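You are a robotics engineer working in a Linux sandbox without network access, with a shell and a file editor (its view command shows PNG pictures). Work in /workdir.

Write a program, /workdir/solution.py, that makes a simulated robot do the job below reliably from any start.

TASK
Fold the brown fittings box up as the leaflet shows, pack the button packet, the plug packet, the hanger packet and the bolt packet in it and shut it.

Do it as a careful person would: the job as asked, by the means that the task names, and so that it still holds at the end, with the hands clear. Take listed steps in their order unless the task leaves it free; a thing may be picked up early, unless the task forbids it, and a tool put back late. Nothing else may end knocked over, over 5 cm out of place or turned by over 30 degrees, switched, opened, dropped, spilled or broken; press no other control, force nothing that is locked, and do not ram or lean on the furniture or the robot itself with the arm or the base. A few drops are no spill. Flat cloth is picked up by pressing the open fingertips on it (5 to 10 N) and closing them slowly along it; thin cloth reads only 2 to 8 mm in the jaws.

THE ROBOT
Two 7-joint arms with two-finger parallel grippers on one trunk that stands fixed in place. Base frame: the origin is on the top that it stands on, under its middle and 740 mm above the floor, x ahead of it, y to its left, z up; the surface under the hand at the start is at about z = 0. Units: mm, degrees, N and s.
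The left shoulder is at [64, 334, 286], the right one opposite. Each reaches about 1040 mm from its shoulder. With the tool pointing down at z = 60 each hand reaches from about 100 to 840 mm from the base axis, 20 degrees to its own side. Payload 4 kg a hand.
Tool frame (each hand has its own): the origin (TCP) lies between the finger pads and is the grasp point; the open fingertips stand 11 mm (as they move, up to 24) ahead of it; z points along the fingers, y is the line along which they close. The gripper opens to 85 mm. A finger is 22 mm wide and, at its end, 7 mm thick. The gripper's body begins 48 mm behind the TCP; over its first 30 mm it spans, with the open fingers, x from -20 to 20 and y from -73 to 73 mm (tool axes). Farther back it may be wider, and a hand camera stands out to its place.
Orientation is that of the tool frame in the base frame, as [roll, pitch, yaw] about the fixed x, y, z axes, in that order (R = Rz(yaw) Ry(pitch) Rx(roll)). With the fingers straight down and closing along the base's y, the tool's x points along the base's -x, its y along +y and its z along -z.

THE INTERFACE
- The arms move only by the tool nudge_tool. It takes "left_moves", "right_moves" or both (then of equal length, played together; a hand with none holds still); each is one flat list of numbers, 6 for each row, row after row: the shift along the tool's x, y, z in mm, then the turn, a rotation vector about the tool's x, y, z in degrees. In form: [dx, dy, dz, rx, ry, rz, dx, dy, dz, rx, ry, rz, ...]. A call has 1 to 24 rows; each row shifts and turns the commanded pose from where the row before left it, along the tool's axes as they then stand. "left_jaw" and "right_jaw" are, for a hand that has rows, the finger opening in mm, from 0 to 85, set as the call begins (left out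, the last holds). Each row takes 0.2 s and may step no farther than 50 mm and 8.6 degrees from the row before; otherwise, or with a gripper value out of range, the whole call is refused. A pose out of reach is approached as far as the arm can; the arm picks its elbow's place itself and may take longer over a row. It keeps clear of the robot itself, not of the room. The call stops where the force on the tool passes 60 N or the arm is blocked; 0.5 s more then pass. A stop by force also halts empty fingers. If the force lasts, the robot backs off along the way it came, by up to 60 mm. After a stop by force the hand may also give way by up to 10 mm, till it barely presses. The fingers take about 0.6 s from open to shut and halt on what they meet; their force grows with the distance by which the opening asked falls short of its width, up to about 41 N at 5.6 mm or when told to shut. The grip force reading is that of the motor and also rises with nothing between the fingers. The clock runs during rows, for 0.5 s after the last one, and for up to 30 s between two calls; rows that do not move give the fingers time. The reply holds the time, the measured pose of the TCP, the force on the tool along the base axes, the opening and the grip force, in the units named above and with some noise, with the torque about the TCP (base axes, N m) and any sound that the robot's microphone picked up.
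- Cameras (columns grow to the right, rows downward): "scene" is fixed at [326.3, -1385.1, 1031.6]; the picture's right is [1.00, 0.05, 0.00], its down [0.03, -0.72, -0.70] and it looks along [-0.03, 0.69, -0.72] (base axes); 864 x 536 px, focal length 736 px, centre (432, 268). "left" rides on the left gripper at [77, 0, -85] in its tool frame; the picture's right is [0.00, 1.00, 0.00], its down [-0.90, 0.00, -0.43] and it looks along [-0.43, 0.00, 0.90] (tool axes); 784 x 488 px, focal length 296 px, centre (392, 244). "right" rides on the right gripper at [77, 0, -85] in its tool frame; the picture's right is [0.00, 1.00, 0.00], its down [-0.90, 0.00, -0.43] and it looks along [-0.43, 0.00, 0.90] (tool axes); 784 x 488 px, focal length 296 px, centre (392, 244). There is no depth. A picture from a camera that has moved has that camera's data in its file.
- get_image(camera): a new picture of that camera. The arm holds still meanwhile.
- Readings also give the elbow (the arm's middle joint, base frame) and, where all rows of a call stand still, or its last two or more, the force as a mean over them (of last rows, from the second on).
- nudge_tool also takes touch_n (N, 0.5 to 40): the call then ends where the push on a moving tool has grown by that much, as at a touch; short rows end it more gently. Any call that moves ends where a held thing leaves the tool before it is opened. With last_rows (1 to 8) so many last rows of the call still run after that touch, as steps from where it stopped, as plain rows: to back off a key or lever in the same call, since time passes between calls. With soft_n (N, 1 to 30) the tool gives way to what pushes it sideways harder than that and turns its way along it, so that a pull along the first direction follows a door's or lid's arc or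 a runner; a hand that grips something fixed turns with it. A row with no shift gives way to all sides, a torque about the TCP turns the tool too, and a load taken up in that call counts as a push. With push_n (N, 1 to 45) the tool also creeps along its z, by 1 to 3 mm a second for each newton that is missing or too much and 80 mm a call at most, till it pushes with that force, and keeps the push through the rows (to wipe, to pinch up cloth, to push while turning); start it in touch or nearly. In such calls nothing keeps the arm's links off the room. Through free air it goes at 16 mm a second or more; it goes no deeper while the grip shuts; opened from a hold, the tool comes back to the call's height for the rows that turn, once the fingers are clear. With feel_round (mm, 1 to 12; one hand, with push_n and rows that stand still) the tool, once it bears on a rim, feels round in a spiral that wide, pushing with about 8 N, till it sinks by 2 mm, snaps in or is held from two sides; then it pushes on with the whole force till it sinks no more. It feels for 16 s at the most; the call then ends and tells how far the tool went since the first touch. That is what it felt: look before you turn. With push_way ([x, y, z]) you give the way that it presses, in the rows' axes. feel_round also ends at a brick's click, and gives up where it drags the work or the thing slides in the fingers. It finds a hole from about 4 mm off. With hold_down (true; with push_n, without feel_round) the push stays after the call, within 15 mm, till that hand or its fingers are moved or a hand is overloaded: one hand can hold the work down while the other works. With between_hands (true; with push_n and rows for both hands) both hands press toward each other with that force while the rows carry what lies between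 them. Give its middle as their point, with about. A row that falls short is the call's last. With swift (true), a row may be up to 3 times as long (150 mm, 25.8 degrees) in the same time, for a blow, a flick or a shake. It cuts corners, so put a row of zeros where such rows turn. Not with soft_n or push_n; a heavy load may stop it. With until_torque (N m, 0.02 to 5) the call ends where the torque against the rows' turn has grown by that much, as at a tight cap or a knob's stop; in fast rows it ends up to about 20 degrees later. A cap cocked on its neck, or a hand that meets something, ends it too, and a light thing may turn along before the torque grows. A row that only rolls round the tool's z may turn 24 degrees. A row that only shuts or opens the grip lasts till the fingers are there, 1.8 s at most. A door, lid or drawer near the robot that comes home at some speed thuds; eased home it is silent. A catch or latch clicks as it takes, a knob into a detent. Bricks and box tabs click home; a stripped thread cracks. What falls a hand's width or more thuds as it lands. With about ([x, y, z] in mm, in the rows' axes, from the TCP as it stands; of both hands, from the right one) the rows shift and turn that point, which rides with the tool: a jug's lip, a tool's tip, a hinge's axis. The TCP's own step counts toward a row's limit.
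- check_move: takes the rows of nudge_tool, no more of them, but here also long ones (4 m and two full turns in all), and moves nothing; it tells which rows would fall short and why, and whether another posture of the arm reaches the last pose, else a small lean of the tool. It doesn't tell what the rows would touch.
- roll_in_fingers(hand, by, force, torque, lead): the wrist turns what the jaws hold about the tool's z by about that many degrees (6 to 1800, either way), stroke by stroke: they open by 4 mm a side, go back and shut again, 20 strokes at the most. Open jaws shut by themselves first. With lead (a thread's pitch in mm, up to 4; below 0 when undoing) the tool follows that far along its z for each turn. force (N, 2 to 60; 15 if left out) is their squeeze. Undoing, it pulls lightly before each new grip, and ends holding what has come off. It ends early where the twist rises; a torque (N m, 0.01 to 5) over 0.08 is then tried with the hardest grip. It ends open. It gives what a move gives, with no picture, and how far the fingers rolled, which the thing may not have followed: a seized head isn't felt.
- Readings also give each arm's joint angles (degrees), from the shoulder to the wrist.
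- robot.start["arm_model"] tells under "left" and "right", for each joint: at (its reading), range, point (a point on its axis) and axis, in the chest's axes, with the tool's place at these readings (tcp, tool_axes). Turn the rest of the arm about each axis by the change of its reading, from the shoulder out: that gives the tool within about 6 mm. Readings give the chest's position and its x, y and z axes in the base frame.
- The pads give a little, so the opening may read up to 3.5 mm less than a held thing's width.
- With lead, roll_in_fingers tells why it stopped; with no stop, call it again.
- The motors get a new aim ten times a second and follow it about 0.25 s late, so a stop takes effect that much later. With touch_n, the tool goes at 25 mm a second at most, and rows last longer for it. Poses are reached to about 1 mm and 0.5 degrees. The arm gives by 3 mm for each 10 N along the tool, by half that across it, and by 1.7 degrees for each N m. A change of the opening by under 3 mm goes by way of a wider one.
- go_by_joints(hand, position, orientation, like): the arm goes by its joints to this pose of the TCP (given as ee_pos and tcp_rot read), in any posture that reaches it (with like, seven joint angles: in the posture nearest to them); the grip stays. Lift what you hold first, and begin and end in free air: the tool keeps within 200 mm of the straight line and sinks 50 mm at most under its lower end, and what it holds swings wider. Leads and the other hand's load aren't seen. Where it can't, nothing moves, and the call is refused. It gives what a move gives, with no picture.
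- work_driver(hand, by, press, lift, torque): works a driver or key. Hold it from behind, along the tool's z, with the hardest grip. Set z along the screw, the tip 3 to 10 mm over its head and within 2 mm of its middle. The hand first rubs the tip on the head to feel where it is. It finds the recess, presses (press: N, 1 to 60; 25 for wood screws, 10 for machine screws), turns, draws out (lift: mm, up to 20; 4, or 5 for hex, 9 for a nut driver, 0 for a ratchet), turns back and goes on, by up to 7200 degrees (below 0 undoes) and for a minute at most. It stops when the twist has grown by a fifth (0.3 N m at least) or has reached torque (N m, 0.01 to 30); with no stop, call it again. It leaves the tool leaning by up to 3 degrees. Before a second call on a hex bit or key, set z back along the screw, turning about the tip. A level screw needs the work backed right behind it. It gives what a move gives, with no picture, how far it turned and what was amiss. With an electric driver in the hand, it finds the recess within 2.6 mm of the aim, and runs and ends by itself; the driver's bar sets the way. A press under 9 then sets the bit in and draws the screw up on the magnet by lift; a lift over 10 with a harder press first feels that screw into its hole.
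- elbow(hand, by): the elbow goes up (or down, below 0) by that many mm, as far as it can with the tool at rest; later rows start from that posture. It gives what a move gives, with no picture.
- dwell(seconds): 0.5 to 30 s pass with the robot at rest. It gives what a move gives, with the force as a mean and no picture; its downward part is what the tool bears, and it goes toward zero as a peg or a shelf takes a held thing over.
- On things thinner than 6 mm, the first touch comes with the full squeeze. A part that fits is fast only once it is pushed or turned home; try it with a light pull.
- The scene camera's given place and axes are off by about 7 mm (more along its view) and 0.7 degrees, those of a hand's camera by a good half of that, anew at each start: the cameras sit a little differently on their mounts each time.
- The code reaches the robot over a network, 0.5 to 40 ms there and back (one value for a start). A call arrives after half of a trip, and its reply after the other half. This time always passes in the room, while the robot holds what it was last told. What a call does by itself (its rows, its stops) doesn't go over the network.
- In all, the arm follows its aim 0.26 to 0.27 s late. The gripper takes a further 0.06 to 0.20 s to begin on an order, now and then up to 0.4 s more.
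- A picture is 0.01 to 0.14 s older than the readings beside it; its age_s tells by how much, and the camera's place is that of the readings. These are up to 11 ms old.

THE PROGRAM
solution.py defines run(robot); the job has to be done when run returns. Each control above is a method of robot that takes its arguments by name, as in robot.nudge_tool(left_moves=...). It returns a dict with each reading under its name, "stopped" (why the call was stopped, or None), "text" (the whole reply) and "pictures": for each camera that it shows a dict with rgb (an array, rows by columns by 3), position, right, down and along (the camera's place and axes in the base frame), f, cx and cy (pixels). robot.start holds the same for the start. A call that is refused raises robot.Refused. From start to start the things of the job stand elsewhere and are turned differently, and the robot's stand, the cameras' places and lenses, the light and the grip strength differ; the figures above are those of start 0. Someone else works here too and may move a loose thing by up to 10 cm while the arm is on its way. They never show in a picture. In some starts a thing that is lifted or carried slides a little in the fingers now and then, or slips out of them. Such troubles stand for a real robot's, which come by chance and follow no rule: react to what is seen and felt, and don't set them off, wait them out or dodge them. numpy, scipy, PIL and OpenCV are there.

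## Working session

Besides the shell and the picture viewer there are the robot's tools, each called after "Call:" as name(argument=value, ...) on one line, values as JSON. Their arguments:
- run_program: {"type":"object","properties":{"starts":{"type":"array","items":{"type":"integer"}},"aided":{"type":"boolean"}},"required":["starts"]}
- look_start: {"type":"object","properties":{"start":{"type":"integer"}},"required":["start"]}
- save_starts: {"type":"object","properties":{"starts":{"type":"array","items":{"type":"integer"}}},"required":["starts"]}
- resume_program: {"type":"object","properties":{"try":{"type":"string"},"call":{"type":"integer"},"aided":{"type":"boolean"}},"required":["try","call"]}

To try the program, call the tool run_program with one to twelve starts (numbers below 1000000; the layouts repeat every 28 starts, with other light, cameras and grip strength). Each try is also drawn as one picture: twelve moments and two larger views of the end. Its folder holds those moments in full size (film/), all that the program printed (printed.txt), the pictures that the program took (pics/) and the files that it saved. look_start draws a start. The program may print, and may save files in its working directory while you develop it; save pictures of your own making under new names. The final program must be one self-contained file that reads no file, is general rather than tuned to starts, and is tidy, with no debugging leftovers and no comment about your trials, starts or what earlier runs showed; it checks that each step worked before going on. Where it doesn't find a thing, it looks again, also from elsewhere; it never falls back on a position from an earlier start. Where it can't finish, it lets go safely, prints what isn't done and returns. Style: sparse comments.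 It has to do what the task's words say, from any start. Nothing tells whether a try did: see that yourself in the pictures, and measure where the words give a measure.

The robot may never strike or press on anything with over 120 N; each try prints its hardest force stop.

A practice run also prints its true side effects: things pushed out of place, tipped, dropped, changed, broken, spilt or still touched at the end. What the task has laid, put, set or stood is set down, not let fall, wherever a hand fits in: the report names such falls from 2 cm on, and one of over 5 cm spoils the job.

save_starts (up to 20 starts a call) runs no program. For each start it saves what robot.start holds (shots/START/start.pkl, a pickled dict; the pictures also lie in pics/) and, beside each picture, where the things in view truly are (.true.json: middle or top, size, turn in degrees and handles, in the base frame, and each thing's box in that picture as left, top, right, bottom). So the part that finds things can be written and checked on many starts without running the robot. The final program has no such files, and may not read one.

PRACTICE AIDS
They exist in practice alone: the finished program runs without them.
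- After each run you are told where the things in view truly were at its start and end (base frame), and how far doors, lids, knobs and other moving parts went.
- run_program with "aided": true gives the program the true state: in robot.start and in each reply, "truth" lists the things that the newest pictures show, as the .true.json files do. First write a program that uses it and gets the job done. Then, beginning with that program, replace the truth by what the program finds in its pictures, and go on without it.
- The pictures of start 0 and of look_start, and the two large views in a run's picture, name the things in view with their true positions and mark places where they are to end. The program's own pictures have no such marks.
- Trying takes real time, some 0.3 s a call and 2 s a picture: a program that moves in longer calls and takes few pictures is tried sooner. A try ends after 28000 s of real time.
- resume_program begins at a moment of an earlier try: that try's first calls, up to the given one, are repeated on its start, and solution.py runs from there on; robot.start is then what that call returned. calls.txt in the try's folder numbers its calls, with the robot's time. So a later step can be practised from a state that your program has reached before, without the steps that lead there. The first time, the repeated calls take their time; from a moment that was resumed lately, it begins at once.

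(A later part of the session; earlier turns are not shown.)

```bash
cd /workdir; ls dev; cat dev/lib0.py
```

```text
cal0.pkl
cal1.pkl
cal10.pkl
cal12.pkl
cal16.pkl
cal2.pkl
cal20.pkl
cal22.pkl
cal23.pkl
cal27.pkl
cal3.pkl
cal9.pkl
h1.py
h2.py
lib0.py
mont.py
off.py
off2.py
room0.pkl
room1.pkl
room10.pkl
room12.pkl
room16.pkl
room2.pkl
room20.pkl
room22.pkl
room23.pkl
room27.pkl
room3.pkl
room9.pkl
t1.py
t2.py
t_front.py
top.py
x.py
import numpy as np, cv2, pickle, json
from scipy.spatial.transform import Rotation as Rot, Slerp
np.set_printoptions(precision=1, suppress=True, linewidth=200)
def V(*a): return np.array(a, float)
def unit(v):
    v = np.asarray(v, float); return v / np.linalg.norm(v)
def rot(axis, deg): return Rot.from_rotvec(unit(axis) * np.radians(deg)).as_matrix()
def frame(z, y=None, x=None):
    z = unit(z)
    if y is None: y = np.cross(z, x)
    y = unit(np.asarray(y, float) - z * np.dot(y, z))
    return np.column_stack([np.cross(y, z), y, z])
class Rig:
    def __init__(s, robot):
        s.r = robot; s.last = robot.start; s.cmd = {}
        for h in ('left', 'right'): s.cmd[h] = s.pose(h)
    def pose(s, h):
        return V(*s.last[h + '_ee_pos']), Rot.from_euler('xyz', s.last[h + '_tcp_rot'], degrees=True).as_matrix()
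    def force(s, h): return V(*s.last[h + '_contact_force'])
    def dense(s, start, way, step, turn):
        out = []; p0, R0 = start
        for p, R in way:
            rv = Rot.from_matrix(R0.T @ R).as_rotvec()
            n = max(1, int(np.ceil(max(np.linalg.norm(p - p0) / step, np.degrees(np.linalg.norm(rv)) / turn))))
            out += [(p0 + (p - p0) * k / n, R0 @ Rot.from_rotvec(rv * k / n).as_matrix()) for k in range(1, n + 1)]
            p0, R0 = p, R
        return out
    def rows(s, start, poses):
        out = []; p0, R0 = start; done=[start]
        for p, R in poses:
            d = np.round(R0.T @ (p - p0),1); r = np.round(Rot.from_matrix(R0.T @ R).as_rotvec(degrees=True),1)
            out += list(d) + list(r); p0, R0 = p0+R0@d, R0@Rot.from_rotvec(r,degrees=True).as_matrix(); done.append((p0,R0))
        return [float(v) for v in out], done
    def play(s, paths, jaws={}, **kw):
        n = max(len(v) for v in paths.values())
        paths = {h: v + [v[-1]] * (n - len(v)) for h, v in paths.items()}
        for i in range(0, n, 24):
            a = dict(kw); done={}
            for h, v in paths.items():
                a[h + '_moves'], done[h] = s.rows(s.cmd[h], v[i:i + 24])
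                if i == 0 and jaws.get(h) is not None: a[h + '_jaw'] = float(jaws[h])
            s.last = s.r.nudge_tool(**a)
            for k,v in s.last.items():
                if not any(w in k for w in ('left_','right_','chest','truth','pictures','text','stopped','time','joints allow')): print('  NOTE',k,':',v)
            for h in paths: s.cmd[h] = done[h][-1]
            if any('out of reach' in k for k in s.last): raise SystemExit
            if s.last['stopped'] or 'push_n' in kw or 'soft_n' in kw:
                for h in paths: s.cmd[h] = (s.pose(h)[0], s.cmd[h][1])
            if s.last['stopped']:
                print('STOP', s.last['stopped']); return s.last['stopped']
    def go(s, h, p, R=None, jaw=None, step=40, turn=8, **kw):
        R = s.cmd[h][1] if R is None else R
        return s.play({h: s.dense(s.cmd[h], [(V(*p), R)], step, turn)}, {h: jaw}, **kw)
    def look(s, cam):
        r = s.r.get_image(camera=cam); s.seen = r
        return r['pictures'][cam]
    def show(s, h, tag=''):
        p, R = s.pose(h)
        print(tag, h, 't', s.last['time'], 'p', p, 'err', p - s.cmd[h][0], 'rerr', Rot.from_matrix(R @ s.cmd[h][1].T).as_rotvec(degrees=True), 'F', s.force(h), 'w', s.last[h + '_gripper_width'], 'q', V(*s.last[h + '_joint angles']))
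def things(r): return {t['name'].replace('brown fittings box','').strip() or 'box': t for t in (r['truth']['things'] if isinstance(r['truth'],dict) else r['truth'])}
def angles(r):
    T = things(r)
    b = T.get('box')
    return ' '.join(f"{''.join(w[0] for w in n.split())}={t['now']:.0f}" for n, t in sorted(T.items()) if "now" in t and abs(t["now"])>0.9) + (" box %.0f %.0f %.0f %.0f %.0f"%(*b["centre"],b["yaw"],b["tilt"]) if b else "")
class Box:
    def __init__(s, c, yaw): s.c = V(c[0], c[1], 0); s.R = rot([0,0,1], yaw)
    def p(s, *a): return s.c + s.R @ V(*a)
    def d(s, *a): return s.R @ V(*a)
    def loc(s, p): return s.R.T @ (p - s.c)
_log = open('log.txt','w')
import builtins
def print(*a): builtins.print(*a, file=_log, flush=True)
def truebox(r):
    T = things(r); b = T['box']; yaw = b['yaw']
    ys = []
    for n, sg in (('front wall', 180), ('back wall', 0), ('left side', 90), ('right side', -90)):
        if n in T: ys.append((np.degrees(np.arctan2(T[n]['axis'][1], T[n]['axis'][0])) - sg - yaw + 180) % 360 - 180)
    return Box(b['centre'], yaw + (np.mean(ys) / 2 if ys else 0))
def Rz(a): c,s=np.cos(a),np.sin(a); return np.array([[c,-s,0],[s,c,0],[0,0,1.]])
def Ry(a): c,s=np.cos(a),np.sin(a); return np.array([[c,0,s],[0,1.,0],[-s,0,c]])
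def ik(h,P,R,psi=0,flip=False):
    sg=1 if h=='left' else -1; S=V(60,330*sg,285.8); W=P-R[:,2]*309.5; d=W-S; D=np.linalg.norm(d); u=d/D
    L1,L2=420.8,314.3; a=(L1*L1-L2*L2+D*D)/(2*D); r=np.sqrt(max(L1*L1-a*a,0)); e1=unit(V(0,0,1)-u*u[2])
    E=S+u*a+r*(np.cos(np.radians(psi))*e1+np.sin(np.radians(psi))*np.cross(u,e1)); a1=(E-S)/L1; f=unit(W-E)
    t1=np.arctan2(a1[1],a1[0]); q2=np.arccos(a1[2]); A=Rz(t1)@Ry(q2); g=A.T@f; t3=np.arctan2(g[1],g[0]); q4=np.arccos(g[2])
    M=(A@Rz(t3)@Ry(q4)).T@R@np.diag([-1,-1,1.]); k=-1 if flip else 1
    t5=np.arctan2(k*M[1,2],k*M[0,2]); q6=k*np.arccos(M[2,2]); t7=np.arctan2(k*M[2,1],-k*M[2,0])
    return np.degrees([-sg*t1,q2,sg*t3,q4,sg*t5,q6,sg*t7])
```

```bash
cd /workdir && cat dev/h2.py; cat solution.py | tail -60; cat last film crop; cat dev/off2.py
```

```text
def tipz(w): return 11+np.sqrt(57.5**2-(w/2-5.7)**2)-44
cs=lambda a:np.cos(np.radians(a)); sn=lambda a:np.sin(np.radians(a))
Z=V(0,0,1)
class Pad:
    """poses from the inner tip corner of the outer (O) or inner (I) finger; d = distance out from H"""
    def __init__(s,t,h,H,out,skew=0,flip=None,cam=None):
        s.t,s.h,s.H,s.out,s.skew=t,h,V(*H),V(*out),skew
        q=[]
        for s.flip in (1,-1): q.append(abs(ik(h,*s.O(50,0))[6]))
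        s.flip=flip or (1 if q[0]<q[1] else -1)
        if cam is not None and s.O(50,0)[1][:,0]@t.B.d(*cam)<0: s.flip*=-1
    def O(s,d,z,w=40,a=8,k=1,x=0):
        B=s.t.B; Q=rot(s.out,s.skew); ez=Q@(-s.out*sn(a)-Z*cs(a)); ey=Q@(-s.out*cs(a)+Z*sn(a))
        R=B.R@frame(ez,y=ey*s.flip); return (B.p(*(s.H+s.out*d+np.cross(Z,s.out)*x+Z*(z+11*abs(sn(s.skew)))+ey*k*w/2-ez*tipz(w))),R)
    def I(s,d,z,w=50,a=8): return s.O(d,z,w,a,-1)
    def mv(s,*w,step=30,hold=0,jaw=None,turn=8,**kw):
        g,h=s.t.g,s.h; return g.play({h:g.dense(g.cmd[h],w,step,turn)+[w[-1]]*hold},{h:jaw},**kw)
    def jump(s,P):
        t,h=s.t,s.h; t.g.last=t.robot.go_by_joints(hand=h,position=list(P[0]),orientation=list(Rot.from_matrix(P[1]).as_euler('xyz',degrees=True)),like=list(ik(h,*P))); t.g.cmd[h]=P; print('jump',h,V(*t.g.last[h+'_joint angles']))
    def fold(s,L,end,r,c=8,dwell=0,w=40,top=50):
        t,h,g=s.t,s.h,s.t.g; O=lambda d,z:s.O(d,z,w)
        s.jump(O(L+8,110)); s.mv(O(L+8,6),jaw=w); s.mv(O(L+8,-8),step=3,touch_n=2); z0=(g.pose(h)[0]-O(L+8,0)[0])[2]
        s.mv(O(L,z0-.5),O(L-c*.6,z0-.5),O(L-c,z0-.5),*[O((L-c)*cs(a),z0+(L-c/2)*sn(a)) for a in [0,3]+list(np.linspace(8,top,7))]); t.rep(h,'lift')
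        s.mv(O(L-6,L*.6),O(L+6,L*.35),O(L+6,4),step=14); t.rep(h,'rel')
        s.mv(*[O((L-3)*cs(a),L*sn(a)-13) for a in (20,30,40,50)],*[O(r*cs(a)+1.5*sn(a),1.5+r*sn(a)-1.5*cs(a)) for a in np.linspace(70,end,6)],step=12,hold=1); t.rep(h,'2nd')
        if dwell: t.wait(dwell)
        s.mv(*[O(r*cs(a)+1.5*sn(a),1.5+r*sn(a)-1.5*cs(a)) for a in np.linspace(end,60,5)],O(r*.6,90)); t.rep(h,'done')
def ear(s,h,sx,sy,end=112,lean=18,dirn=20,dwell=0,k=.2):
    d=V(sx*cs(dirn),sy*sn(dirn),0)
    R=min((s.F(-d*np.tan(np.radians(lean))-Z,d*f) for f in (1,-1)),key=lambda R:abs(ik(h,s.B.p(sx*80,sy*100,30),R)[6])); Rb=s.B.R.T@R
    def pt(b):
        r=np.interp(b,[0,90],[47,38]); z=np.interp(b,[20,60,110],[12,20,36])
        d=V(-sx*sn(b),sy*cs(b),0); n=V(sx*cs(b),sy*sn(b),0)
        return V(sx*(86.5+z*k),sy*78.2,z)+d*r+n*(1.5+11*abs(n@Rb[:,0])+7*abs(n@Rb[:,1]))
    s.jump(h,pt(-22)+V(0,0,100),R)
    s.mv(h,pt(-22)-Rb[:,2]*60,pt(-22),*[pt(b) for b in np.linspace(-10,end,12)],jaw=0,hold=1); s.rep(h,'ear')
    if dwell: s.wait(dwell)
    s.mv(h,*[pt(b)+Z*z for b,z in zip(np.linspace(end,end*.5,4),(0,4,14,26))],pt(end*.5)+Z*60); s.rep(h,'rel')
    if k==0: return
    s.mv(h,(sx*125,sy*60,80),(sx*125,sy*55,35),(sx*97,sy*55,35),hold=1); s.rep(h,'push'); s.mv(h,(sx*120,sy*55,38),(sx*120,sy*55,100)); s.rep(h,'rel')
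def front(t,h,pre=115):
    g=t.g; p=Pad(t,h,(0,0,0),(0,-1,0)); mv=p.mv
    O=lambda y,z,w=50,a=8:p.O(-y,z,w,a); I=lambda y,z,w=50,a=8:p.I(-y,z,w,a)
    p.jump(O(-200,110))
    mv(O(-200,6),jaw=50); mv(O(-200,-8),step=3,touch_n=2); z0=(g.pose(h)[0]-O(-200,0)[0])[2]
    mv(O(-192,z0-.5),O(-187,z0-.5),O(-184,z0-.5),*[O(-135-49*cs(a),z0+53*sn(a)) for a in (0,3,8,14,20,26,32,38,44,50,56)]); t.rep(h,'lift')
    mv(O(-185,35),O(-200,20),O(-200,5),*[O(-135-54*cs(a),57*sn(a)-14) for a in (20,30,40,50)],*[O(-137-42*cs(a),5+42*sn(a)) for a in np.linspace(70,pre,4)],step=14,hold=2); t.rep(h,'2nd')
    mv(O(-141,45),O(-145,22,a=0),step=12)
    mv(O(-139,22,3,0),jaw=0,step=8,hold=2); t.rep(h,'pinch'); print(g.last['left_gripper_width'])
    arc=lambda aa:[O(-139+55*(1-cs(a)),20+52*sn(a),3,0) for a in aa]
    mv(*arc((10,20,32,44,56,68,78,88)),hold=8); t.rep(h,'raised')
    mv(*arc((75,62))); g.play({h:[g.cmd[h]]*2},{h:50})
    mv(I(-90,118,a=10),I(-140,118,a=15),I(-140,90,a=15)); t.rep(h,'free')
    return p
def front2(t,h):
    g=t.g; p=Pad(t,h,(0,0,0),(0,-1,0)); mv=p.mv
    O=lambda y,z,w=50,a=8:p.O(-y,z,w,a); I=lambda y,z,w=50,a=8:p.I(-y,z,w,a)
    for y,z in ((-95,92),(-62,88),(-50,80),(-50,72),(-50,65),(-50,58),(-48,52),(-46,45)):
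        mv(I(y,z,44,a=15),step=8,jaw=44); t.rep(h,y)
    if g.force(h)[2]>15: g.look(h); return
    for w,z,a in ((44,22,10),(44,16,0),(35,12,0),(26,10,0),(18,10,0),(12,10,0),(0,10,0)):
        mv(O(-85,z,max(w,10),a),jaw=w,step=4,hold=2); t.rep(h,w); print(g.last['left_gripper_width'])
        if g.force(h)[2]>25: g.look(h); return
    mv(O(-85,10,10,0),jaw=40,hold=3); mv(O(-85,90,10,0)); t.rep(h,'free')
    g.look('scene'); g.look(h)
def front3(t,h,yo=-83.7):
    g=t.g; p=Pad(t,h,(0,0,0),(0,-1,0)); mv=p.mv
    O=lambda y,z,w=50,a=8:p.O(-y,z,w,a)
    g.play({h:[g.cmd[h]]},{h:55}); mv(O(-200,60,55,30),O(-195,42,55,38)); t.rep(h,'start')
    for y in (-140,-115,-100,-90,yo):
        mv(O(y,42,55,38),step=12); t.rep(h,y)
    for w,z,a in ((48,42,30),(44,42,20),(44,42,10),(40,40,3),(34,33,3),(26,27,3),(18,22,2),(12,20,0),(0,20,0)):
        mv(O(yo,z,max(w,9),a),jaw=w,step=4,turn=3,hold=1) and mv(O(yo,z,max(w,9),a),step=4,turn=3,hold=1); t.rep(h,(w,z,a))
        if g.force(h)[2]>25: g.look(h); return
    g.look(h)
    mv(O(yo-8,20,25,0),jaw=25,hold=4); t.rep(h,'open'); mv(O(yo-8,100,25,0)); t.rep(h,'up')
    g.look('scene'); g.look(h)
def pinch_side(t,h,sx,y=30,ang=90,skew=0):
    g=t.g; p=Pad(t,h,(sx*86.5,y,0),(sx,0,0),skew=skew,cam=(0,1,0))
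    t.up(h,120); g.play({h:[g.cmd[h]]},{h:44})
    p.jump(p.O(28,110,44,0)); p.mv(p.O(28,30,44,0),jaw=44); p.mv(p.O(10,30,20,0),jaw=20,step=5); p.mv(p.O(1.5,30,3,0),jaw=0,hold=4); t.rep(h,'pinch side')
def front4(t,h,yo=-83.7):
    g=t.g; p=Pad(t,h,(0,0,0),(0,-1,0)); mv=p.mv
    O=lambda y,z,w=50,a=8:p.O(-y,z,w,a)
    def go(*w,**k):
        for i in range(3):
            if not mv(*w,**k): break
    mv(O(-185,45,22,35),jaw=22,hold=3); t.rep(h,'start')
    mv(O(-130,52,22,35),O(-100,56,22,35),O(yo,56,22,35),step=12); t.rep(h,'in')
    for w,z,a in ((22,54,25),(22,52,15),(22,49,6),(22,45,0),(22,40,0),(22,34,0),(18,28,0),(14,22,0),(10.5,18,0),(7,18,0),(0,18,0)):
        go(O(yo,z,max(w,10),a),jaw=w,step=3,turn=3,hold=2); t.rep(h,(w,z,a))
        if g.force(h)[2]>35: g.look(h); return
    mv(O(yo-8,20,25,0),jaw=25,hold=4); t.rep(h,'open'); mv(O(yo-8,100,25,0)); t.rep(h,'up')
    g.look('scene'); g.look(h)
def front5(t,h,c=4):
    g=t.g; p=Pad(t,h,(0,0,0),(0,-1,0)); mv=p.mv
    O=lambda y,z,w=60,a=8:p.O(-y,z,w,a)
    g.play({h:[g.cmd[h]]},{h:60})
    p.jump(O(-202,110))
    mv(O(-202,6)); mv(O(-202,-8),step=3,touch_n=2); z0=(g.pose(h)[0]-O(-200,0)[0])[2]
    mv(O(-185,z0),step=1,touch_n=2); L=-(t.B.loc(g.pose(h)[0])-t.B.loc(O(-81.7,0)[0]))[1]; t.rep(h,('edge',z0,L))
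    for aa in ((0,3,6),(10,14),(18,22),(26,30),(35,40),(45,50)):
        mv(*[O(-81.7-(L-c)*cs(a),z0+(L-c)*sn(a)-a*.15) for a in aa]); t.rep(h,aa)
    for y,z in ((-135,72),(-115,76),(-95,80),(-83,80)):
        mv(O(y,z),step=10); t.rep(h,(y,z))
    for a in (20,40,55,70,85,100,112):
        r=26+a*.04
        mv(O(-81.7+r*sn(a)-1.5*cs(a),54.5+r*cs(a)+1.5*sn(a)),step=4); t.rep(h,a)
    t.wait(4)
    mv(O(-65,75),O(-90,85),O(-130,90),O(-190,90)); t.rep(h,'rel')

def edgelift(t,h,sx=1,c=7,y=-170,top=55,R=None):
    g=t.g
    R=min((t.F((-sx*.02,0,-1),(f,0,0)) for f in (1,-1)),key=lambda R:abs(ik(h,t.B.p(sx*80,-170,30),R)[6]))
    g.play({h:[g.cmd[h]]},{h:0}); t.jump(h,(sx*103,y,100),R); t.mv(h,(sx*103,y,8)); t.mv(h,(sx*103,y,-8),step=3,touch_n=2); z0=t.tip(h)[2]
    x0=sx*93; z0-=.4; t.mv(h,(x0,y,z0))
    r=-81.7-y
    for aa in ((0,0,4,8,13,18,24,30,37,44,50,top),):
        t.mv(h,*[(x0-sx*c,-81.7-r*cs(a),z0+r*sn(a)) for a in aa]); t.rep(h,aa)
    t.mv(h,(x0+sx*12,-81.7-r*cs(top),z0+r*sn(top)),(x0+sx*12,-200,70)); t.rep(h,'rel'); assert things(g.last)['front wall']['now']>15
def topover(t,h,end=105,r=27):
    g=t.g; p=Pad(t,h,(0,0,0),(0,-1,0)); mv=p.mv
    Q=lambda y,z,a=20:p.O(-y+6.5*cs(a),z-6.5*sn(a),0,a)
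    mv(Q(-215,60),Q(-205,14),Q(-175,14)); mv(Q(-150,40),Q(-125,68),Q(-100,80),step=14); t.rep(h,'up')
    for a in (0,20,40,60,75,90,end):
        k=np.interp(a,[45,80],[0,13]); b=20
        mv(Q(-81.7+r*sn(a)-1.5*cs(a)+k*cs(b),54.5+r*cs(a)+1.5*sn(a)+k*sn(b),b),step=4); t.rep(h,a)
    t.wait(3)
    mv(Q(-60,80),Q(-90,90),Q(-130,90),Q(-190,90),step=15); t.rep(h,'rel')
def carry(t,h,d):
    g=t.g; p,R=g.cmd[h]; g.go(h,p+t.B.d(*d),step=20); g.look('scene'); t.B=truebox(g.seen); t.rep(h,'carried')
        print(tag, h, 't', s.last['time'], 'p', p, 'err', p - s.cmd[h][0], 'rerr', Rot.from_matrix(R @ s.cmd[h][1].T).as_rotvec(degrees=True), 'F', s.force(h), 'w', s.last[h + '_gripper_width'], 'q', V(*s.last[h + '_joint angles']))
def things(r): return {t['name'].replace('brown fittings box','').strip() or 'box': t for t in (r['truth']['things'] if isinstance(r['truth'],dict) else r['truth'])}
def angles(r):
    T = things(r)
    b = T.get('box')
    return ' '.join(f"{''.join(w[0] for w in n.split())}={t['now']:.0f}" for n, t in sorted(T.items()) if "now" in t and abs(t["now"])>0.9) + (" box %.0f %.0f %.0f %.0f %.0f"%(*b["centre"],b["yaw"],b["tilt"]) if b else "")
class Box:
    def __init__(s, c, yaw): s.c = V(c[0], c[1], 0); s.R = rot([0,0,1], yaw)
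    def p(s, *a): return s.c + s.R @ V(*a)
    def d(s, *a): return s.R @ V(*a)
    def loc(s, p): return s.R.T @ (p - s.c)
_log = open('log.txt','w')
import builtins
def print(*a): builtins.print(*a, file=_log, flush=True)
def truebox(r):
    T = things(r); b = T['box']; yaw = b['yaw']
    ys = []
    for n, sg in (('front wall', 180), ('back wall', 0), ('left side', 90), ('right side', -90)):
        if n in T: ys.append((np.degrees(np.arctan2(T[n]['axis'][1], T[n]['axis'][0])) - sg - yaw + 180) % 360 - 180)
    return Box(b['centre'], yaw + (np.mean(ys) / 2 if ys else 0))
def Rz(a): c,s=np.cos(a),np.sin(a); return np.array([[c,-s,0],[s,c,0],[0,0,1.]])
def Ry(a): c,s=np.cos(a),np.sin(a); return np.array([[c,0,s],[0,1.,0],[-s,0,c]])
def ik(h,P,R,psi=0,flip=False):
    sg=1 if h=='left' else -1; S=V(60,330*sg,285.8); W=P-R[:,2]*309.5; d=W-S; D=np.linalg.norm(d); u=d/D
    L1,L2=420.8,314.3; a=(L1*L1-L2*L2+D*D)/(2*D); r=np.sqrt(max(L1*L1-a*a,0)); e1=unit(V(0,0,1)-u*u[2])
    E=S+u*a+r*(np.cos(np.radians(psi))*e1+np.sin(np.radians(psi))*np.cross(u,e1)); a1=(E-S)/L1; f=unit(W-E)
    t1=np.arctan2(a1[1],a1[0]); q2=np.arccos(a1[2]); A=Rz(t1)@Ry(q2); g=A.T@f; t3=np.arctan2(g[1],g[0]); q4=np.arccos(g[2])
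    M=(A@Rz(t3)@Ry(q4)).T@R@np.diag([-1,-1,1.]); k=-1 if flip else 1
    t5=np.arctan2(k*M[1,2],k*M[0,2]); q6=k*np.arccos(M[2,2]); t7=np.arctan2(k*M[2,1],-k*M[2,0])
    return np.degrees([-sg*t1,q2,sg*t3,q4,sg*t5,q6,sg*t7])
import re
def run(robot):
    g=Rig(robot); rng=np.random.default_rng(1); out=[]; Z=V(0,0,1)
    def jump(h,P,R):
        g.last=robot.go_by_joints(hand=h,position=list(P),orientation=list(Rot.from_matrix(R).as_euler('xyz',degrees=True)),like=list(ik(h,P,R))); g.cmd[h]=g.pose(h)
    def ori(az,lean,roll): return rot(Z,az)@rot(V(0,1,0),lean)@frame(-Z,y=(0,1,0))@rot(Z,roll)
    def probe(h,way):
        rows,done=g.rows(g.cmd[h],way)
        try: r=robot.check_move(**{h+'_moves':rows})
        except robot.Refused as e: print('ref',e); return
        o='left' if h=='right' else 'right'
        out.append((h,way,g.pose(o),g.last[o+'_joint angles'],r['text']))
        if len(out)%25==1: print(r['text'][:500],[k for k in r])
    jump('left',V(400,400,300),ori(0,0,180)); jump('right',V(400,-250,200),ori(0,0,180))
    for i in range(40):
        R=ori(0,rng.uniform(0,30),rng.uniform(90,270)); y=rng.uniform(-110,60); z=rng.uniform(25,120)
        probe('right',[(V(300,y,z),R),(V(0,y,z),R)])
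    for i in range(20):
        R=ori(0,rng.uniform(25,45),rng.uniform(60,300)); z=rng.uniform(25,60)
        probe('right',[(V(350,-330,z),R),(V(60,-330,z),R)])
    for i in range(20):
        R=ori(-20,rng.uniform(10,35),rng.uniform(120,300)); z=rng.uniform(25,60)
        probe('right',[(V(200,50,z),R),(V(80,300,z),R)])
    for k in range(6):
        try: jump('left',V(350,50,60),ori(rng.uniform(30,150),rng.uniform(0,25),[180,90,270,150,210,100][k]))
        except robot.Refused as e: print(e); continue
        for i in range(20):
            R=ori(rng.uniform(-180,0),rng.uniform(0,20),0); R=R@rot(Z,-rng.uniform(-130,130)+ik('right',V(350,-100,60),R)[6]); x=rng.uniform(300,420); z=rng.uniform(30,130)
            probe('right',[(V(x,-250,z),R),(V(x,60,z),R)])
    pickle.dump(out,open('probe.pkl','wb'))
#!/bin/bash
cd /workdir/runs; d=$(ls -dt * | head -1); echo $d; cut -c1-${1:-200} $d/log.txt | grep -v '^STOP stopped in row.*as was asked'
#!/usr/bin/env python3
# film RUN x0 y0 x1 y1 idx...  -> pics/v.png
import sys,glob
from PIL import Image, ImageDraw
d=sorted(glob.glob('/workdir/runs/'+sys.argv[1]))[-1]; box=tuple(map(int,sys.argv[2:6])); fs=sorted(glob.glob(d+'/film/*.png'))
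idx=list(map(int,sys.argv[6:])); w=box[2]-box[0]; h=box[3]-box[1]; n=min(3,len(idx)); k=min(2.0,1400/n/w); w=int(w*k); h=int(h*k)
W=Image.new('RGB',(w*n,h*((len(idx)+n-1)//n)))
for j,i in enumerate(idx):
    im=Image.open(fs[i]).crop(box).resize((w,h),Image.LANCZOS); ImageDraw.Draw(im).text((3,3),fs[i].split('/')[-1]); W.paste(im,(w*(j%n),h*(j//n)))
W.save('/workdir/pics/v.png')
#!/usr/bin/env python3
# crop  file:x0,y0,x1,y1 ...  -> pics/v.png (side by side, height 480)
import sys,glob
from PIL import Image
ims=[]
for a in sys.argv[1:]:
    f,_,b=a.partition(':'); im=Image.open(sorted(glob.glob('/workdir/runs/'+f))[-1]).convert('RGB')
    if b: im=im.crop(tuple(map(int,b.split(','))))
    H=440; ims.append(im.resize((im.width*H//im.height,H),Image.LANCZOS))
rows=[[]]
for im in ims:
    if sum(i.width for i in rows[-1])+im.width>1450: rows.append([])
    rows[-1].append(im)
W=Image.new('RGB',(max(sum(i.width for i in r) for r in rows),H*len(rows)))
for j,r in enumerate(rows):
    x=0
    for im in r: W.paste(im,(x,j*H)); x+=im.width
W.save('/workdir/pics/v.png')
import glob,json,pickle,time,sys
for _f in sorted(glob.glob('/workdir/src/[a-y]_*.py')): exec(compile(open(_f).read(),_f,'exec'))
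np.set_printoptions(precision=1,suppress=True,linewidth=200)
def load(s):
    d=pickle.load(open(f'/workdir/shots/{s}/start.pkl','rb')); T={}
    for f in glob.glob(f'/workdir/shots/{s}/pics/*.true.json'):
        for t in json.load(open(f))['things']: T[t['name'].replace('brown fittings box','').strip() or 'box']=t
    return d,T
def tp(t): return vec(*t['centre'][:2],t['yaw'])
def loadview(path,m):
    p=json.load(open(path[:-4]+'.json')); p['rgb']=cv2.imread(path)[:,:,::-1].copy(); return View(path[:-4].split('_')[-1],p,m)
def survey(s):
    m=Mounts(); return [loadview(f,m) for f in sorted(glob.glob(f'/workdir/runs/05[13]_start{s}/pics/*.png'))[3:-1]]
S12=[0,1,2,3,9,10,12,16,20,22,23,27]
```

```bash
cd /workdir && ls runs | tail -40; for r in 041 042 043 044 045 046 047 048 049 050; do d=$(ls -d runs/${r}_*); echo == $d; ls $d; done
```

```text
024_start27
025_start27
026_start27
027_start27
028_start27
029_start27
030_start27
031_start27
032_start27
033_start27
034_start27
035_start27
036_start27
037_start27
038_start27
039_start27
040_start27
041_start27
042_start27
043_start27
044_start27
045_start27
046_start27
047_start27
048_start27
049_start27
050_start27
051_start0
051_start1
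051_start10
051_start12
051_start16
051_start2
051_start20
051_start22
051_start23
051_start27
051_start3
051_start9
052_start22
== runs/041_start27
calls.txt
film
film.png
log.txt
pics
printed.txt
solution.py
== runs/042_start27
calls.txt
film
film.png
log.txt
pics
printed.txt
solution.py
== runs/043_start27
calls.txt
film
film.png
log.txt
pics
printed.txt
solution.py
== runs/044_start27
calls.txt
film
film.png
log.txt
pics
printed.txt
solution.py
== runs/045_start27
calls.txt
film
film.png
log.txt
pics
printed.txt
solution.py
== runs/046_start27
calls.txt
film
film.png
log.txt
pics
printed.txt
solution.py
== runs/047_start27
calls.txt
film
film.png
log.txt
pics
printed.txt
solution.py
== runs/048_start27
calls.txt
film
film.png
log.txt
pics
printed.txt
solution.py
== runs/049_start27
calls.txt
film
film.png
log.txt
pics
printed.txt
solution.py
== runs/050_start27
calls.txt
film
film.png
log.txt
pics
printed.txt
solution.py
```

```bash
cd /workdir && cat dev/h1.py; for r in 041 042 043 044 045 049 050; do d=$(ls -d runs/${r}_*); echo == $d; awk '/^def run/{p=1} p' $d/solution.py; done
```

```text
class T:
    def __init__(s,robot):
        s.g=Rig(robot); s.g.look('scene'); s.B=truebox(s.g.seen); s.robot=robot
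    def rep(s,h,tag=''):
        g,B=s.g,s.B; p,R=g.pose(h)
        f=lambda v:' '.join('%.0f'%a for a in v); print(tag,'tip',f(B.loc(p+R[:,2]*24)),'e',f(B.R.T@(p-g.cmd[h][0])),'F',f(B.R.T@g.force(h)),'w',g.last[h+'_gripper_width'],angles(g.last))
    def P(s,h,p,R=None):
        R=s.g.cmd[h][1] if R is None else R
        return (s.B.p(*p)-R[:,2]*24,R)
    def mv(s,h,*ps,R=None,step=30,hold=0,jaw=None,turn=8,**kw):
        g=s.g; w=[s.P(h,p,R) for p in ps]
        return g.play({h:g.dense(g.cmd[h],w,step,turn)+[w[-1]]*hold},{h:jaw},**kw)
    def F(s,z,x): return frame(s.B.d(*z),x=s.B.d(*x))
    def hold(s,h,x,y,R,n=30,z=0,top=80):
        s.mv(h,(x,y,top),R=R,jaw=0); s.mv(h,(x,y,z+10)); s.mv(h,(x,y,z),step=2,touch_n=3)
        s.g.play({h:[s.g.cmd[h]]*5},push_n=n,push_way=list(R.T@V(0,0,-1)),hold_down=True); s.rep(h,'hold')
    def tip(s,h):
        p,R=s.g.pose(h); return s.B.loc(p+R[:,2]*24)
    def jump(s,h,p,R):
        P,R=s.P(h,p,R); sh=V(60,330 if h=='left' else -330,0); w=P-R[:,2]*309-sh
        q1=np.degrees(np.arctan2(w[1],w[0]))*(-1 if h=='left' else 1)
        s.g.last=s.robot.go_by_joints(hand=h,position=list(P),orientation=list(Rot.from_matrix(R).as_euler('xyz',degrees=True)),like=list(ik(h,P,R))); s.g.cmd[h]=(P,R); print('jump',h,ik(h,P,R),V(*s.g.last[h+'_joint angles']))
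    def up(s,h,z=150):
        p=s.tip(h); s.mv(h,(p[0],p[1],z)); s.g.cmd[h]=(s.g.pose(h)[0],s.g.cmd[h][1])
    def wait(s,sec): s.g.last=s.robot.dwell(seconds=sec)
    def lift(s,h,R,H,out,L,half,n,rise):
        H=V(*H); out=V(*out); at=lambda d,z:H+out*(d+half)+V(0,0,z)
        s.jump(h,at(L+7,130),R); s.mv(h,at(L+7,8),jaw=0); s.mv(h,at(L+7,-5),step=2,touch_n=2); z0=s.tip(h)[2]
        s.mv(h,at(L-6,z0),step=1.5,touch_n=6); s.rep(h,'edge'); L1=(s.tip(h)-H)@out-half
        way=list(R.T@s.B.d(*-out))
        s.mv(h,at(L1-n/5,z0),hold=4,push_n=n,push_way=way); s.rep(h,'press')
        p0=s.B.loc(s.g.cmd[h][0]+R[:,2]*24)
        s.mv(h,*[p0+V(0,0,z)-out*(L-np.sqrt(L*L-z*z)) for z in np.linspace(0,rise,12)[1:]],push_n=n,push_way=way); s.rep(h,'lifted')
        s.mv(h,at(L+7,rise*.6),at(L+9,rise*.4),step=5); s.g.cmd[h]=(s.g.pose(h)[0],s.g.cmd[h][1]); s.rep(h,'rel')
        return at
    def fold(s,h,R,H,out,L,end,half=11,n=15,dwell=15,r=None):
        at=s.lift(h,R,H,out,L,half,n,L*.55); r=r or L*.7
        c=lambda a:np.cos(np.radians(a)); sn=lambda a:np.sin(np.radians(a))
        s.mv(h,at(L+6,1),at(L-2,1),step=5)
        s.mv(h,*[at(L*c(a)-3,L*sn(a)-7-(a-8)*.1) for a in (15,22,30,38,46)],step=5); s.rep(h,'2nd')
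        pts=[at(r*c(a)+1.5*sn(a),1.5+r*sn(a)-1.5*c(a)) for a in np.linspace(90,end,6)]
        s.mv(h,*pts,step=5,hold=3); s.rep(h,'end'); s.wait(dwell)
        s.mv(h,*pts[::-1],at(25,r),step=6); s.rep(h,'rel')
    def ear(s,h,sx,sy,end=150,lean=22,dirn=35,flip=1):
        d=V(sx*np.cos(np.radians(dirn)),sy*np.sin(np.radians(dirn)),0)
        R=s.F(-d*np.tan(np.radians(lean))+V(0,0,-1),d*flip); Rb=s.B.R.T@R
        def pt(b):
            r=np.interp(b,[0,90],[47,38]); z=np.interp(b,[20,60,110],[12,20,36])
            b=np.radians(b); d=V(-sx*np.sin(b),sy*np.cos(b),0); n=V(sx*np.cos(b),sy*np.sin(b),0)
            return V(sx*(86.5+z*.2),sy*78.2,z)+d*r+n*(1.5+11*abs(n@Rb[:,0])+7*abs(n@Rb[:,1]))
        s.jump(h,pt(-22)+V(0,0,120),R)
        s.mv(h,pt(-22)-Rb[:,2]*70,pt(-22))
        for a,b in ((-15,25),(35,55),(65,85)):
            s.mv(h,*[pt(b) for b in range(a,b+1,10)]); s.rep(h,b)
        s.mv(h,*[pt(b) for b in np.linspace(95,end,6)],hold=3); s.rep(h,'ear'); s.wait(15)
        s.mv(h,*[pt(b) for b in np.linspace(end,110,4)],pt(90)+V(0,0,14),pt(70)+V(0,0,26),pt(70)+V(0,0,70)); s.rep(h,'rel'); s.up(h,130)
== runs/041_start27
def run(robot):
    t=T(robot); g=t.g; B=t.B; h='left'
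    t.up('right',30); t.hold('right',0,-52,g.cmd['right'][1],40,top=30)
    edgelift(t,h,-1,c=11)
    pinch_side(t,'right',-1,40)
    g.look('scene'); t.B=truebox(g.seen)
    topover(t,h)
    g.look('scene')
    front3(t,h)
== runs/042_start27
def run(robot):
    t=T(robot); g=t.g; B=t.B; h='left'
    t.B=Box((300,-35),180)
    p=Pad(t,h,(0,0,0),(0,-1,0)); mv=p.mv; yo=-83.7
    O=lambda y,z,w=50,a=8:p.O(-y,z,w,a)
    t.rep(h,'0')
    for w,z,a in ((37,24,0),(33,8,0),(25,7,-2),(17,7,-3),(12,7,-3),(8,7,-3),(0,7,-3),(10,7,-3)):
        mv(O(yo,z,max(w,10),a),jaw=w,step=4,turn=3,hold=3) and mv(O(yo,z,max(w,10),a),step=4,turn=3,hold=1); t.rep(h,(w,z,a))
    mv(O(yo-8,7,25,0),jaw=25,hold=4); t.rep(h,'open'); mv(O(yo-8,100,25,0)); t.rep(h,'up')
    g.look('scene'); g.look(h)
== runs/043_start27
def run(robot):
    t=T(robot); g=t.g; B=t.B; h='left'; r='right'
    p=Pad(t,h,(0,0,0),(0,-1,0)); mv=p.mv
    O=lambda y,z,w=50,a=8:p.O(-y,z,w,a)
    g.play({h:[g.cmd[h]]},{h:0}); mv(O(-76,70,0,0))
    for z in (55,52,49,46):
        mv(O(-76,z,0,0),step=3,hold=1); t.rep(h,z)
    print(g.last['text'][-300:])
    mv(O(-78,80,0,0)); t.rep(h,'up'); g.play({h:[g.cmd[h]]},{h:30}); mv(O(-78,25,0,0)); g.play({h:[g.cmd[h]]},{h:0}); t.rep(h,'pinch')
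    g.play({r:[g.cmd[r]]},{r:30}); t.up(r,120); g.play({r:[g.cmd[r]]},{r:0})
    carry(t,h,(0,-120,0))
    ear(t,r,-1,1,end=145,dwell=6,k=0,lean=13,dirn=0); ear(t,r,1,1,end=145,dwell=6,k=0,lean=13,dirn=-25)
    t.up(r,130)
    carry(t,h,(0,-100,0)); g.play({h:[g.cmd[h]]},{h:30}); t.up(h,130)
    g.look(h); g.look(r)
== runs/044_start27
def run(robot):
    t=T(robot); g=t.g; B=t.B; h='left'; r='right'
    R=t.F((0,.53,-1),(0,-1,0)); g.play({h:[g.cmd[h]]},{h:0})
    t.jump(r,(0,330,150),t.F((0,0,-1),(0,1,0)))
    t.jump(h,(0,150,130),R); t.hold(h,0,180,R,40)
    g.play({r:[g.cmd[r]]},{r:40}); g.look(h)
    Pad(t,r,(81.7,245,0),(1,0,0),cam=(0,1,0)).fold(45,172,32,dwell=6)
    Pad(t,r,(-81.7,245,0),(-1,0,0),cam=(0,1,0)).fold(45,165,32,dwell=6)
    Pad(t,r,(0,287.6,0),(0,1,0)).fold(46,172,32,dwell=6)
    t.up(r,150); g.look(r); g.look(h); g.look('scene'); print(angles(g.seen))
== runs/045_start27
def run(robot):
    t=T(robot); g=t.g; B=t.B; h='left'; r='right'
    t.up(h,130); R=t.F((0,.27,-1),(0,-1,0)); t.mv(h,(0,-86,130),R=R); t.hold(h,0,-86,R,15,z=55,top=90)
    p=Pad(t,r,(-81.7,245,0),(-1,0,0),cam=(0,1,0))
    g.play({r:[g.cmd[r]]},{r:30}); p.jump(p.O(-2,110,0,-5)); p.mv(p.O(-2,22,0,-5)); g.play({r:[g.cmd[r]]},{r:0}); t.rep(r,'pinch')
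    P0,R0=g.cmd[r]; H=B.p(0,81.5,1.5); ax=B.d(1,0,0)
    p.mv(*[(H+rot(ax,a)@(P0-H),rot(ax,a*.5)@R0) for a in range(5,41,5)]); t.rep(r,'lifted')
    g.play({r:[g.cmd[r]]},{r:30}); t.rep(r,'rel'); t.up(r,190)
    q=Pad(t,r,(0,0,0),(0,1,0)); g.play({r:[g.cmd[r]]},{r:0})
    Q=lambda y,z,a=20:q.O(y+6.5*cs(a),z-6.5*sn(a),0,a)
    q.jump(Q(320,150)); q.mv(Q(310,14,30),Q(280,14,30)); t.rep(r,'under')
    for a in (20,35,50,65,80,88):
        q.mv(Q(81.5+185*cs(a)+1.5,1.5+185*sn(a),30)); t.rep(r,a)
    g.look('scene')
    for a in (5,15,30,45,55,65,70,75,80,85,88,91):
        q.mv(Q(81.5-120*sn(a)+1.5,56+120*cs(a),max(0,30-a/2))); t.rep(r,('l',a))
        if np.linalg.norm(g.force(r))>25: break
    g.look(r); t.wait(8)
    t.up(r,160); t.rep(r,'free'); g.look('scene'); t.wait(5); t.rep(r,'free')
    g.look(r); g.look(h)
== runs/049_start27
def run(robot):
    t=T(robot); g=t.g; B=t.B; h='left'; r='right'
    t.up(h,130); R=t.F((0,.53,-1),(0,-1,0))
    t.jump(r,(0,330,150),t.F((0,0,-1),(0,1,0)))
    t.jump(h,(0,150,130),R); t.hold(h,0,185,R,40)
    g.look('scene'); t.B=B=truebox(g.seen); print(B.c,B.R[:,0]*100)
    Pad(t,r,(81.7,245,0),(1,0,0),cam=(0,1,0)).fold(45,156,32,c=11,dwell=6)
    t.up(h,130); R=t.F((0,.3,-1),(0,-1,0)); t.mv(h,(0,-86,130),R=R); t.hold(h,0,-82,R,15,z=57,top=90)
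    g.look('scene'); print(angles(g.seen))
    p=Pad(t,r,(-81.7,225,0),(-1,0,0),cam=(0,1,0))
    g.play({r:[g.cmd[r]]},{r:30}); p.jump(p.O(0,110,0,0)); p.mv(p.O(0,26,0,0)); g.play({r:[g.cmd[r]]},{r:0}); t.rep(r,'pinch')
    P0,R0=g.cmd[r]; H=B.p(0,81.5,1.5); ax=B.d(1,0,0)
    p.mv(*[(H+rot(ax,a)@(P0-H),rot(ax,a*.55)@R0) for a in range(5,56,5)],hold=5); t.rep(r,'lifted')
    g.play({r:[g.cmd[r]]},{r:30}); t.rep(r,'rel'); t.up(r,190)
    q=Pad(t,r,(0,0,0),(0,1,0)); g.play({r:[g.cmd[r]]},{r:0})
    Q=lambda y,z,a=20:q.O(y+6.5*cs(a),z-6.5*sn(a),0,a)
    q.jump(Q(335,170)); q.mv(Q(335,14,30),Q(280,14,30)); t.rep(r,'under')
    for a in (20,50,88):
        q.mv(*[Q(81.5+185*cs(b)+1.5,1.5+185*sn(b),30) for b in (a-20,a-10,a) if b>15]); t.rep(r,a)
        assert np.linalg.norm(g.force(r))<15
    for a in (15,30,45):
        q.mv(Q(81.5-120*sn(a)+1.5,56+120*cs(a),max(0,30-a/2))); t.rep(r,('l',a))
    g.look('scene'); print(angles(g.seen)); g.look(h)
== runs/050_start27
def run(robot):
    t=T(robot); g=t.g; B=t.B; h='left'; r='right'
    q=Pad(t,r,(0,0,0),(0,1,0))
    Q=lambda y,z,a=20:q.O(y+6.5*cs(a),z-6.5*sn(a),0,a)
    A=lambda gam,y=10:Q(y,55+1.5/cs(gam)+(81.5-y)*sn(gam)/cs(gam),8)
    t.mv(h,(0,-88,68),(0,-135,72)); t.rep(h,'out')
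    for gam in (40,32,25):
        q.mv(A(gam),step=8); t.rep(r,('g',gam))
    t.mv(h,(0,-125,88))
    for y in (-100,-90,-82):
        t.mv(h,(0,y,86),step=5); t.rep(h,y)
    g.look('scene'); print(angles(g.seen))
    for gam,y,z in ((21,-80,80),(17,-80,75),(13,-81,70),(10,-82,68)):
        g.play({r:[A(gam)]*2,h:[t.P(h,(0,y,z))]*2}); t.rep(r,('g',gam))
    g.look('scene'); print(angles(g.seen))
    t.mv(h,(0,-130,90))
    for gam in (7,4,2,0,-1):
        q.mv(A(gam),step=3); t.rep(r,('g',gam))
    q.mv(Q(10,64,8),Q(-60,64,8),Q(-60,56,8),step=10); t.rep(r,'front')
    q.mv(Q(-60,53,8),step=10); t.rep(r,'front')
    t.wait(6)
    t.up(r,160); t.rep(r,'free'); g.look('scene'); t.wait(5); t.rep(r,'free')
    g.look(r); g.look(h)
```

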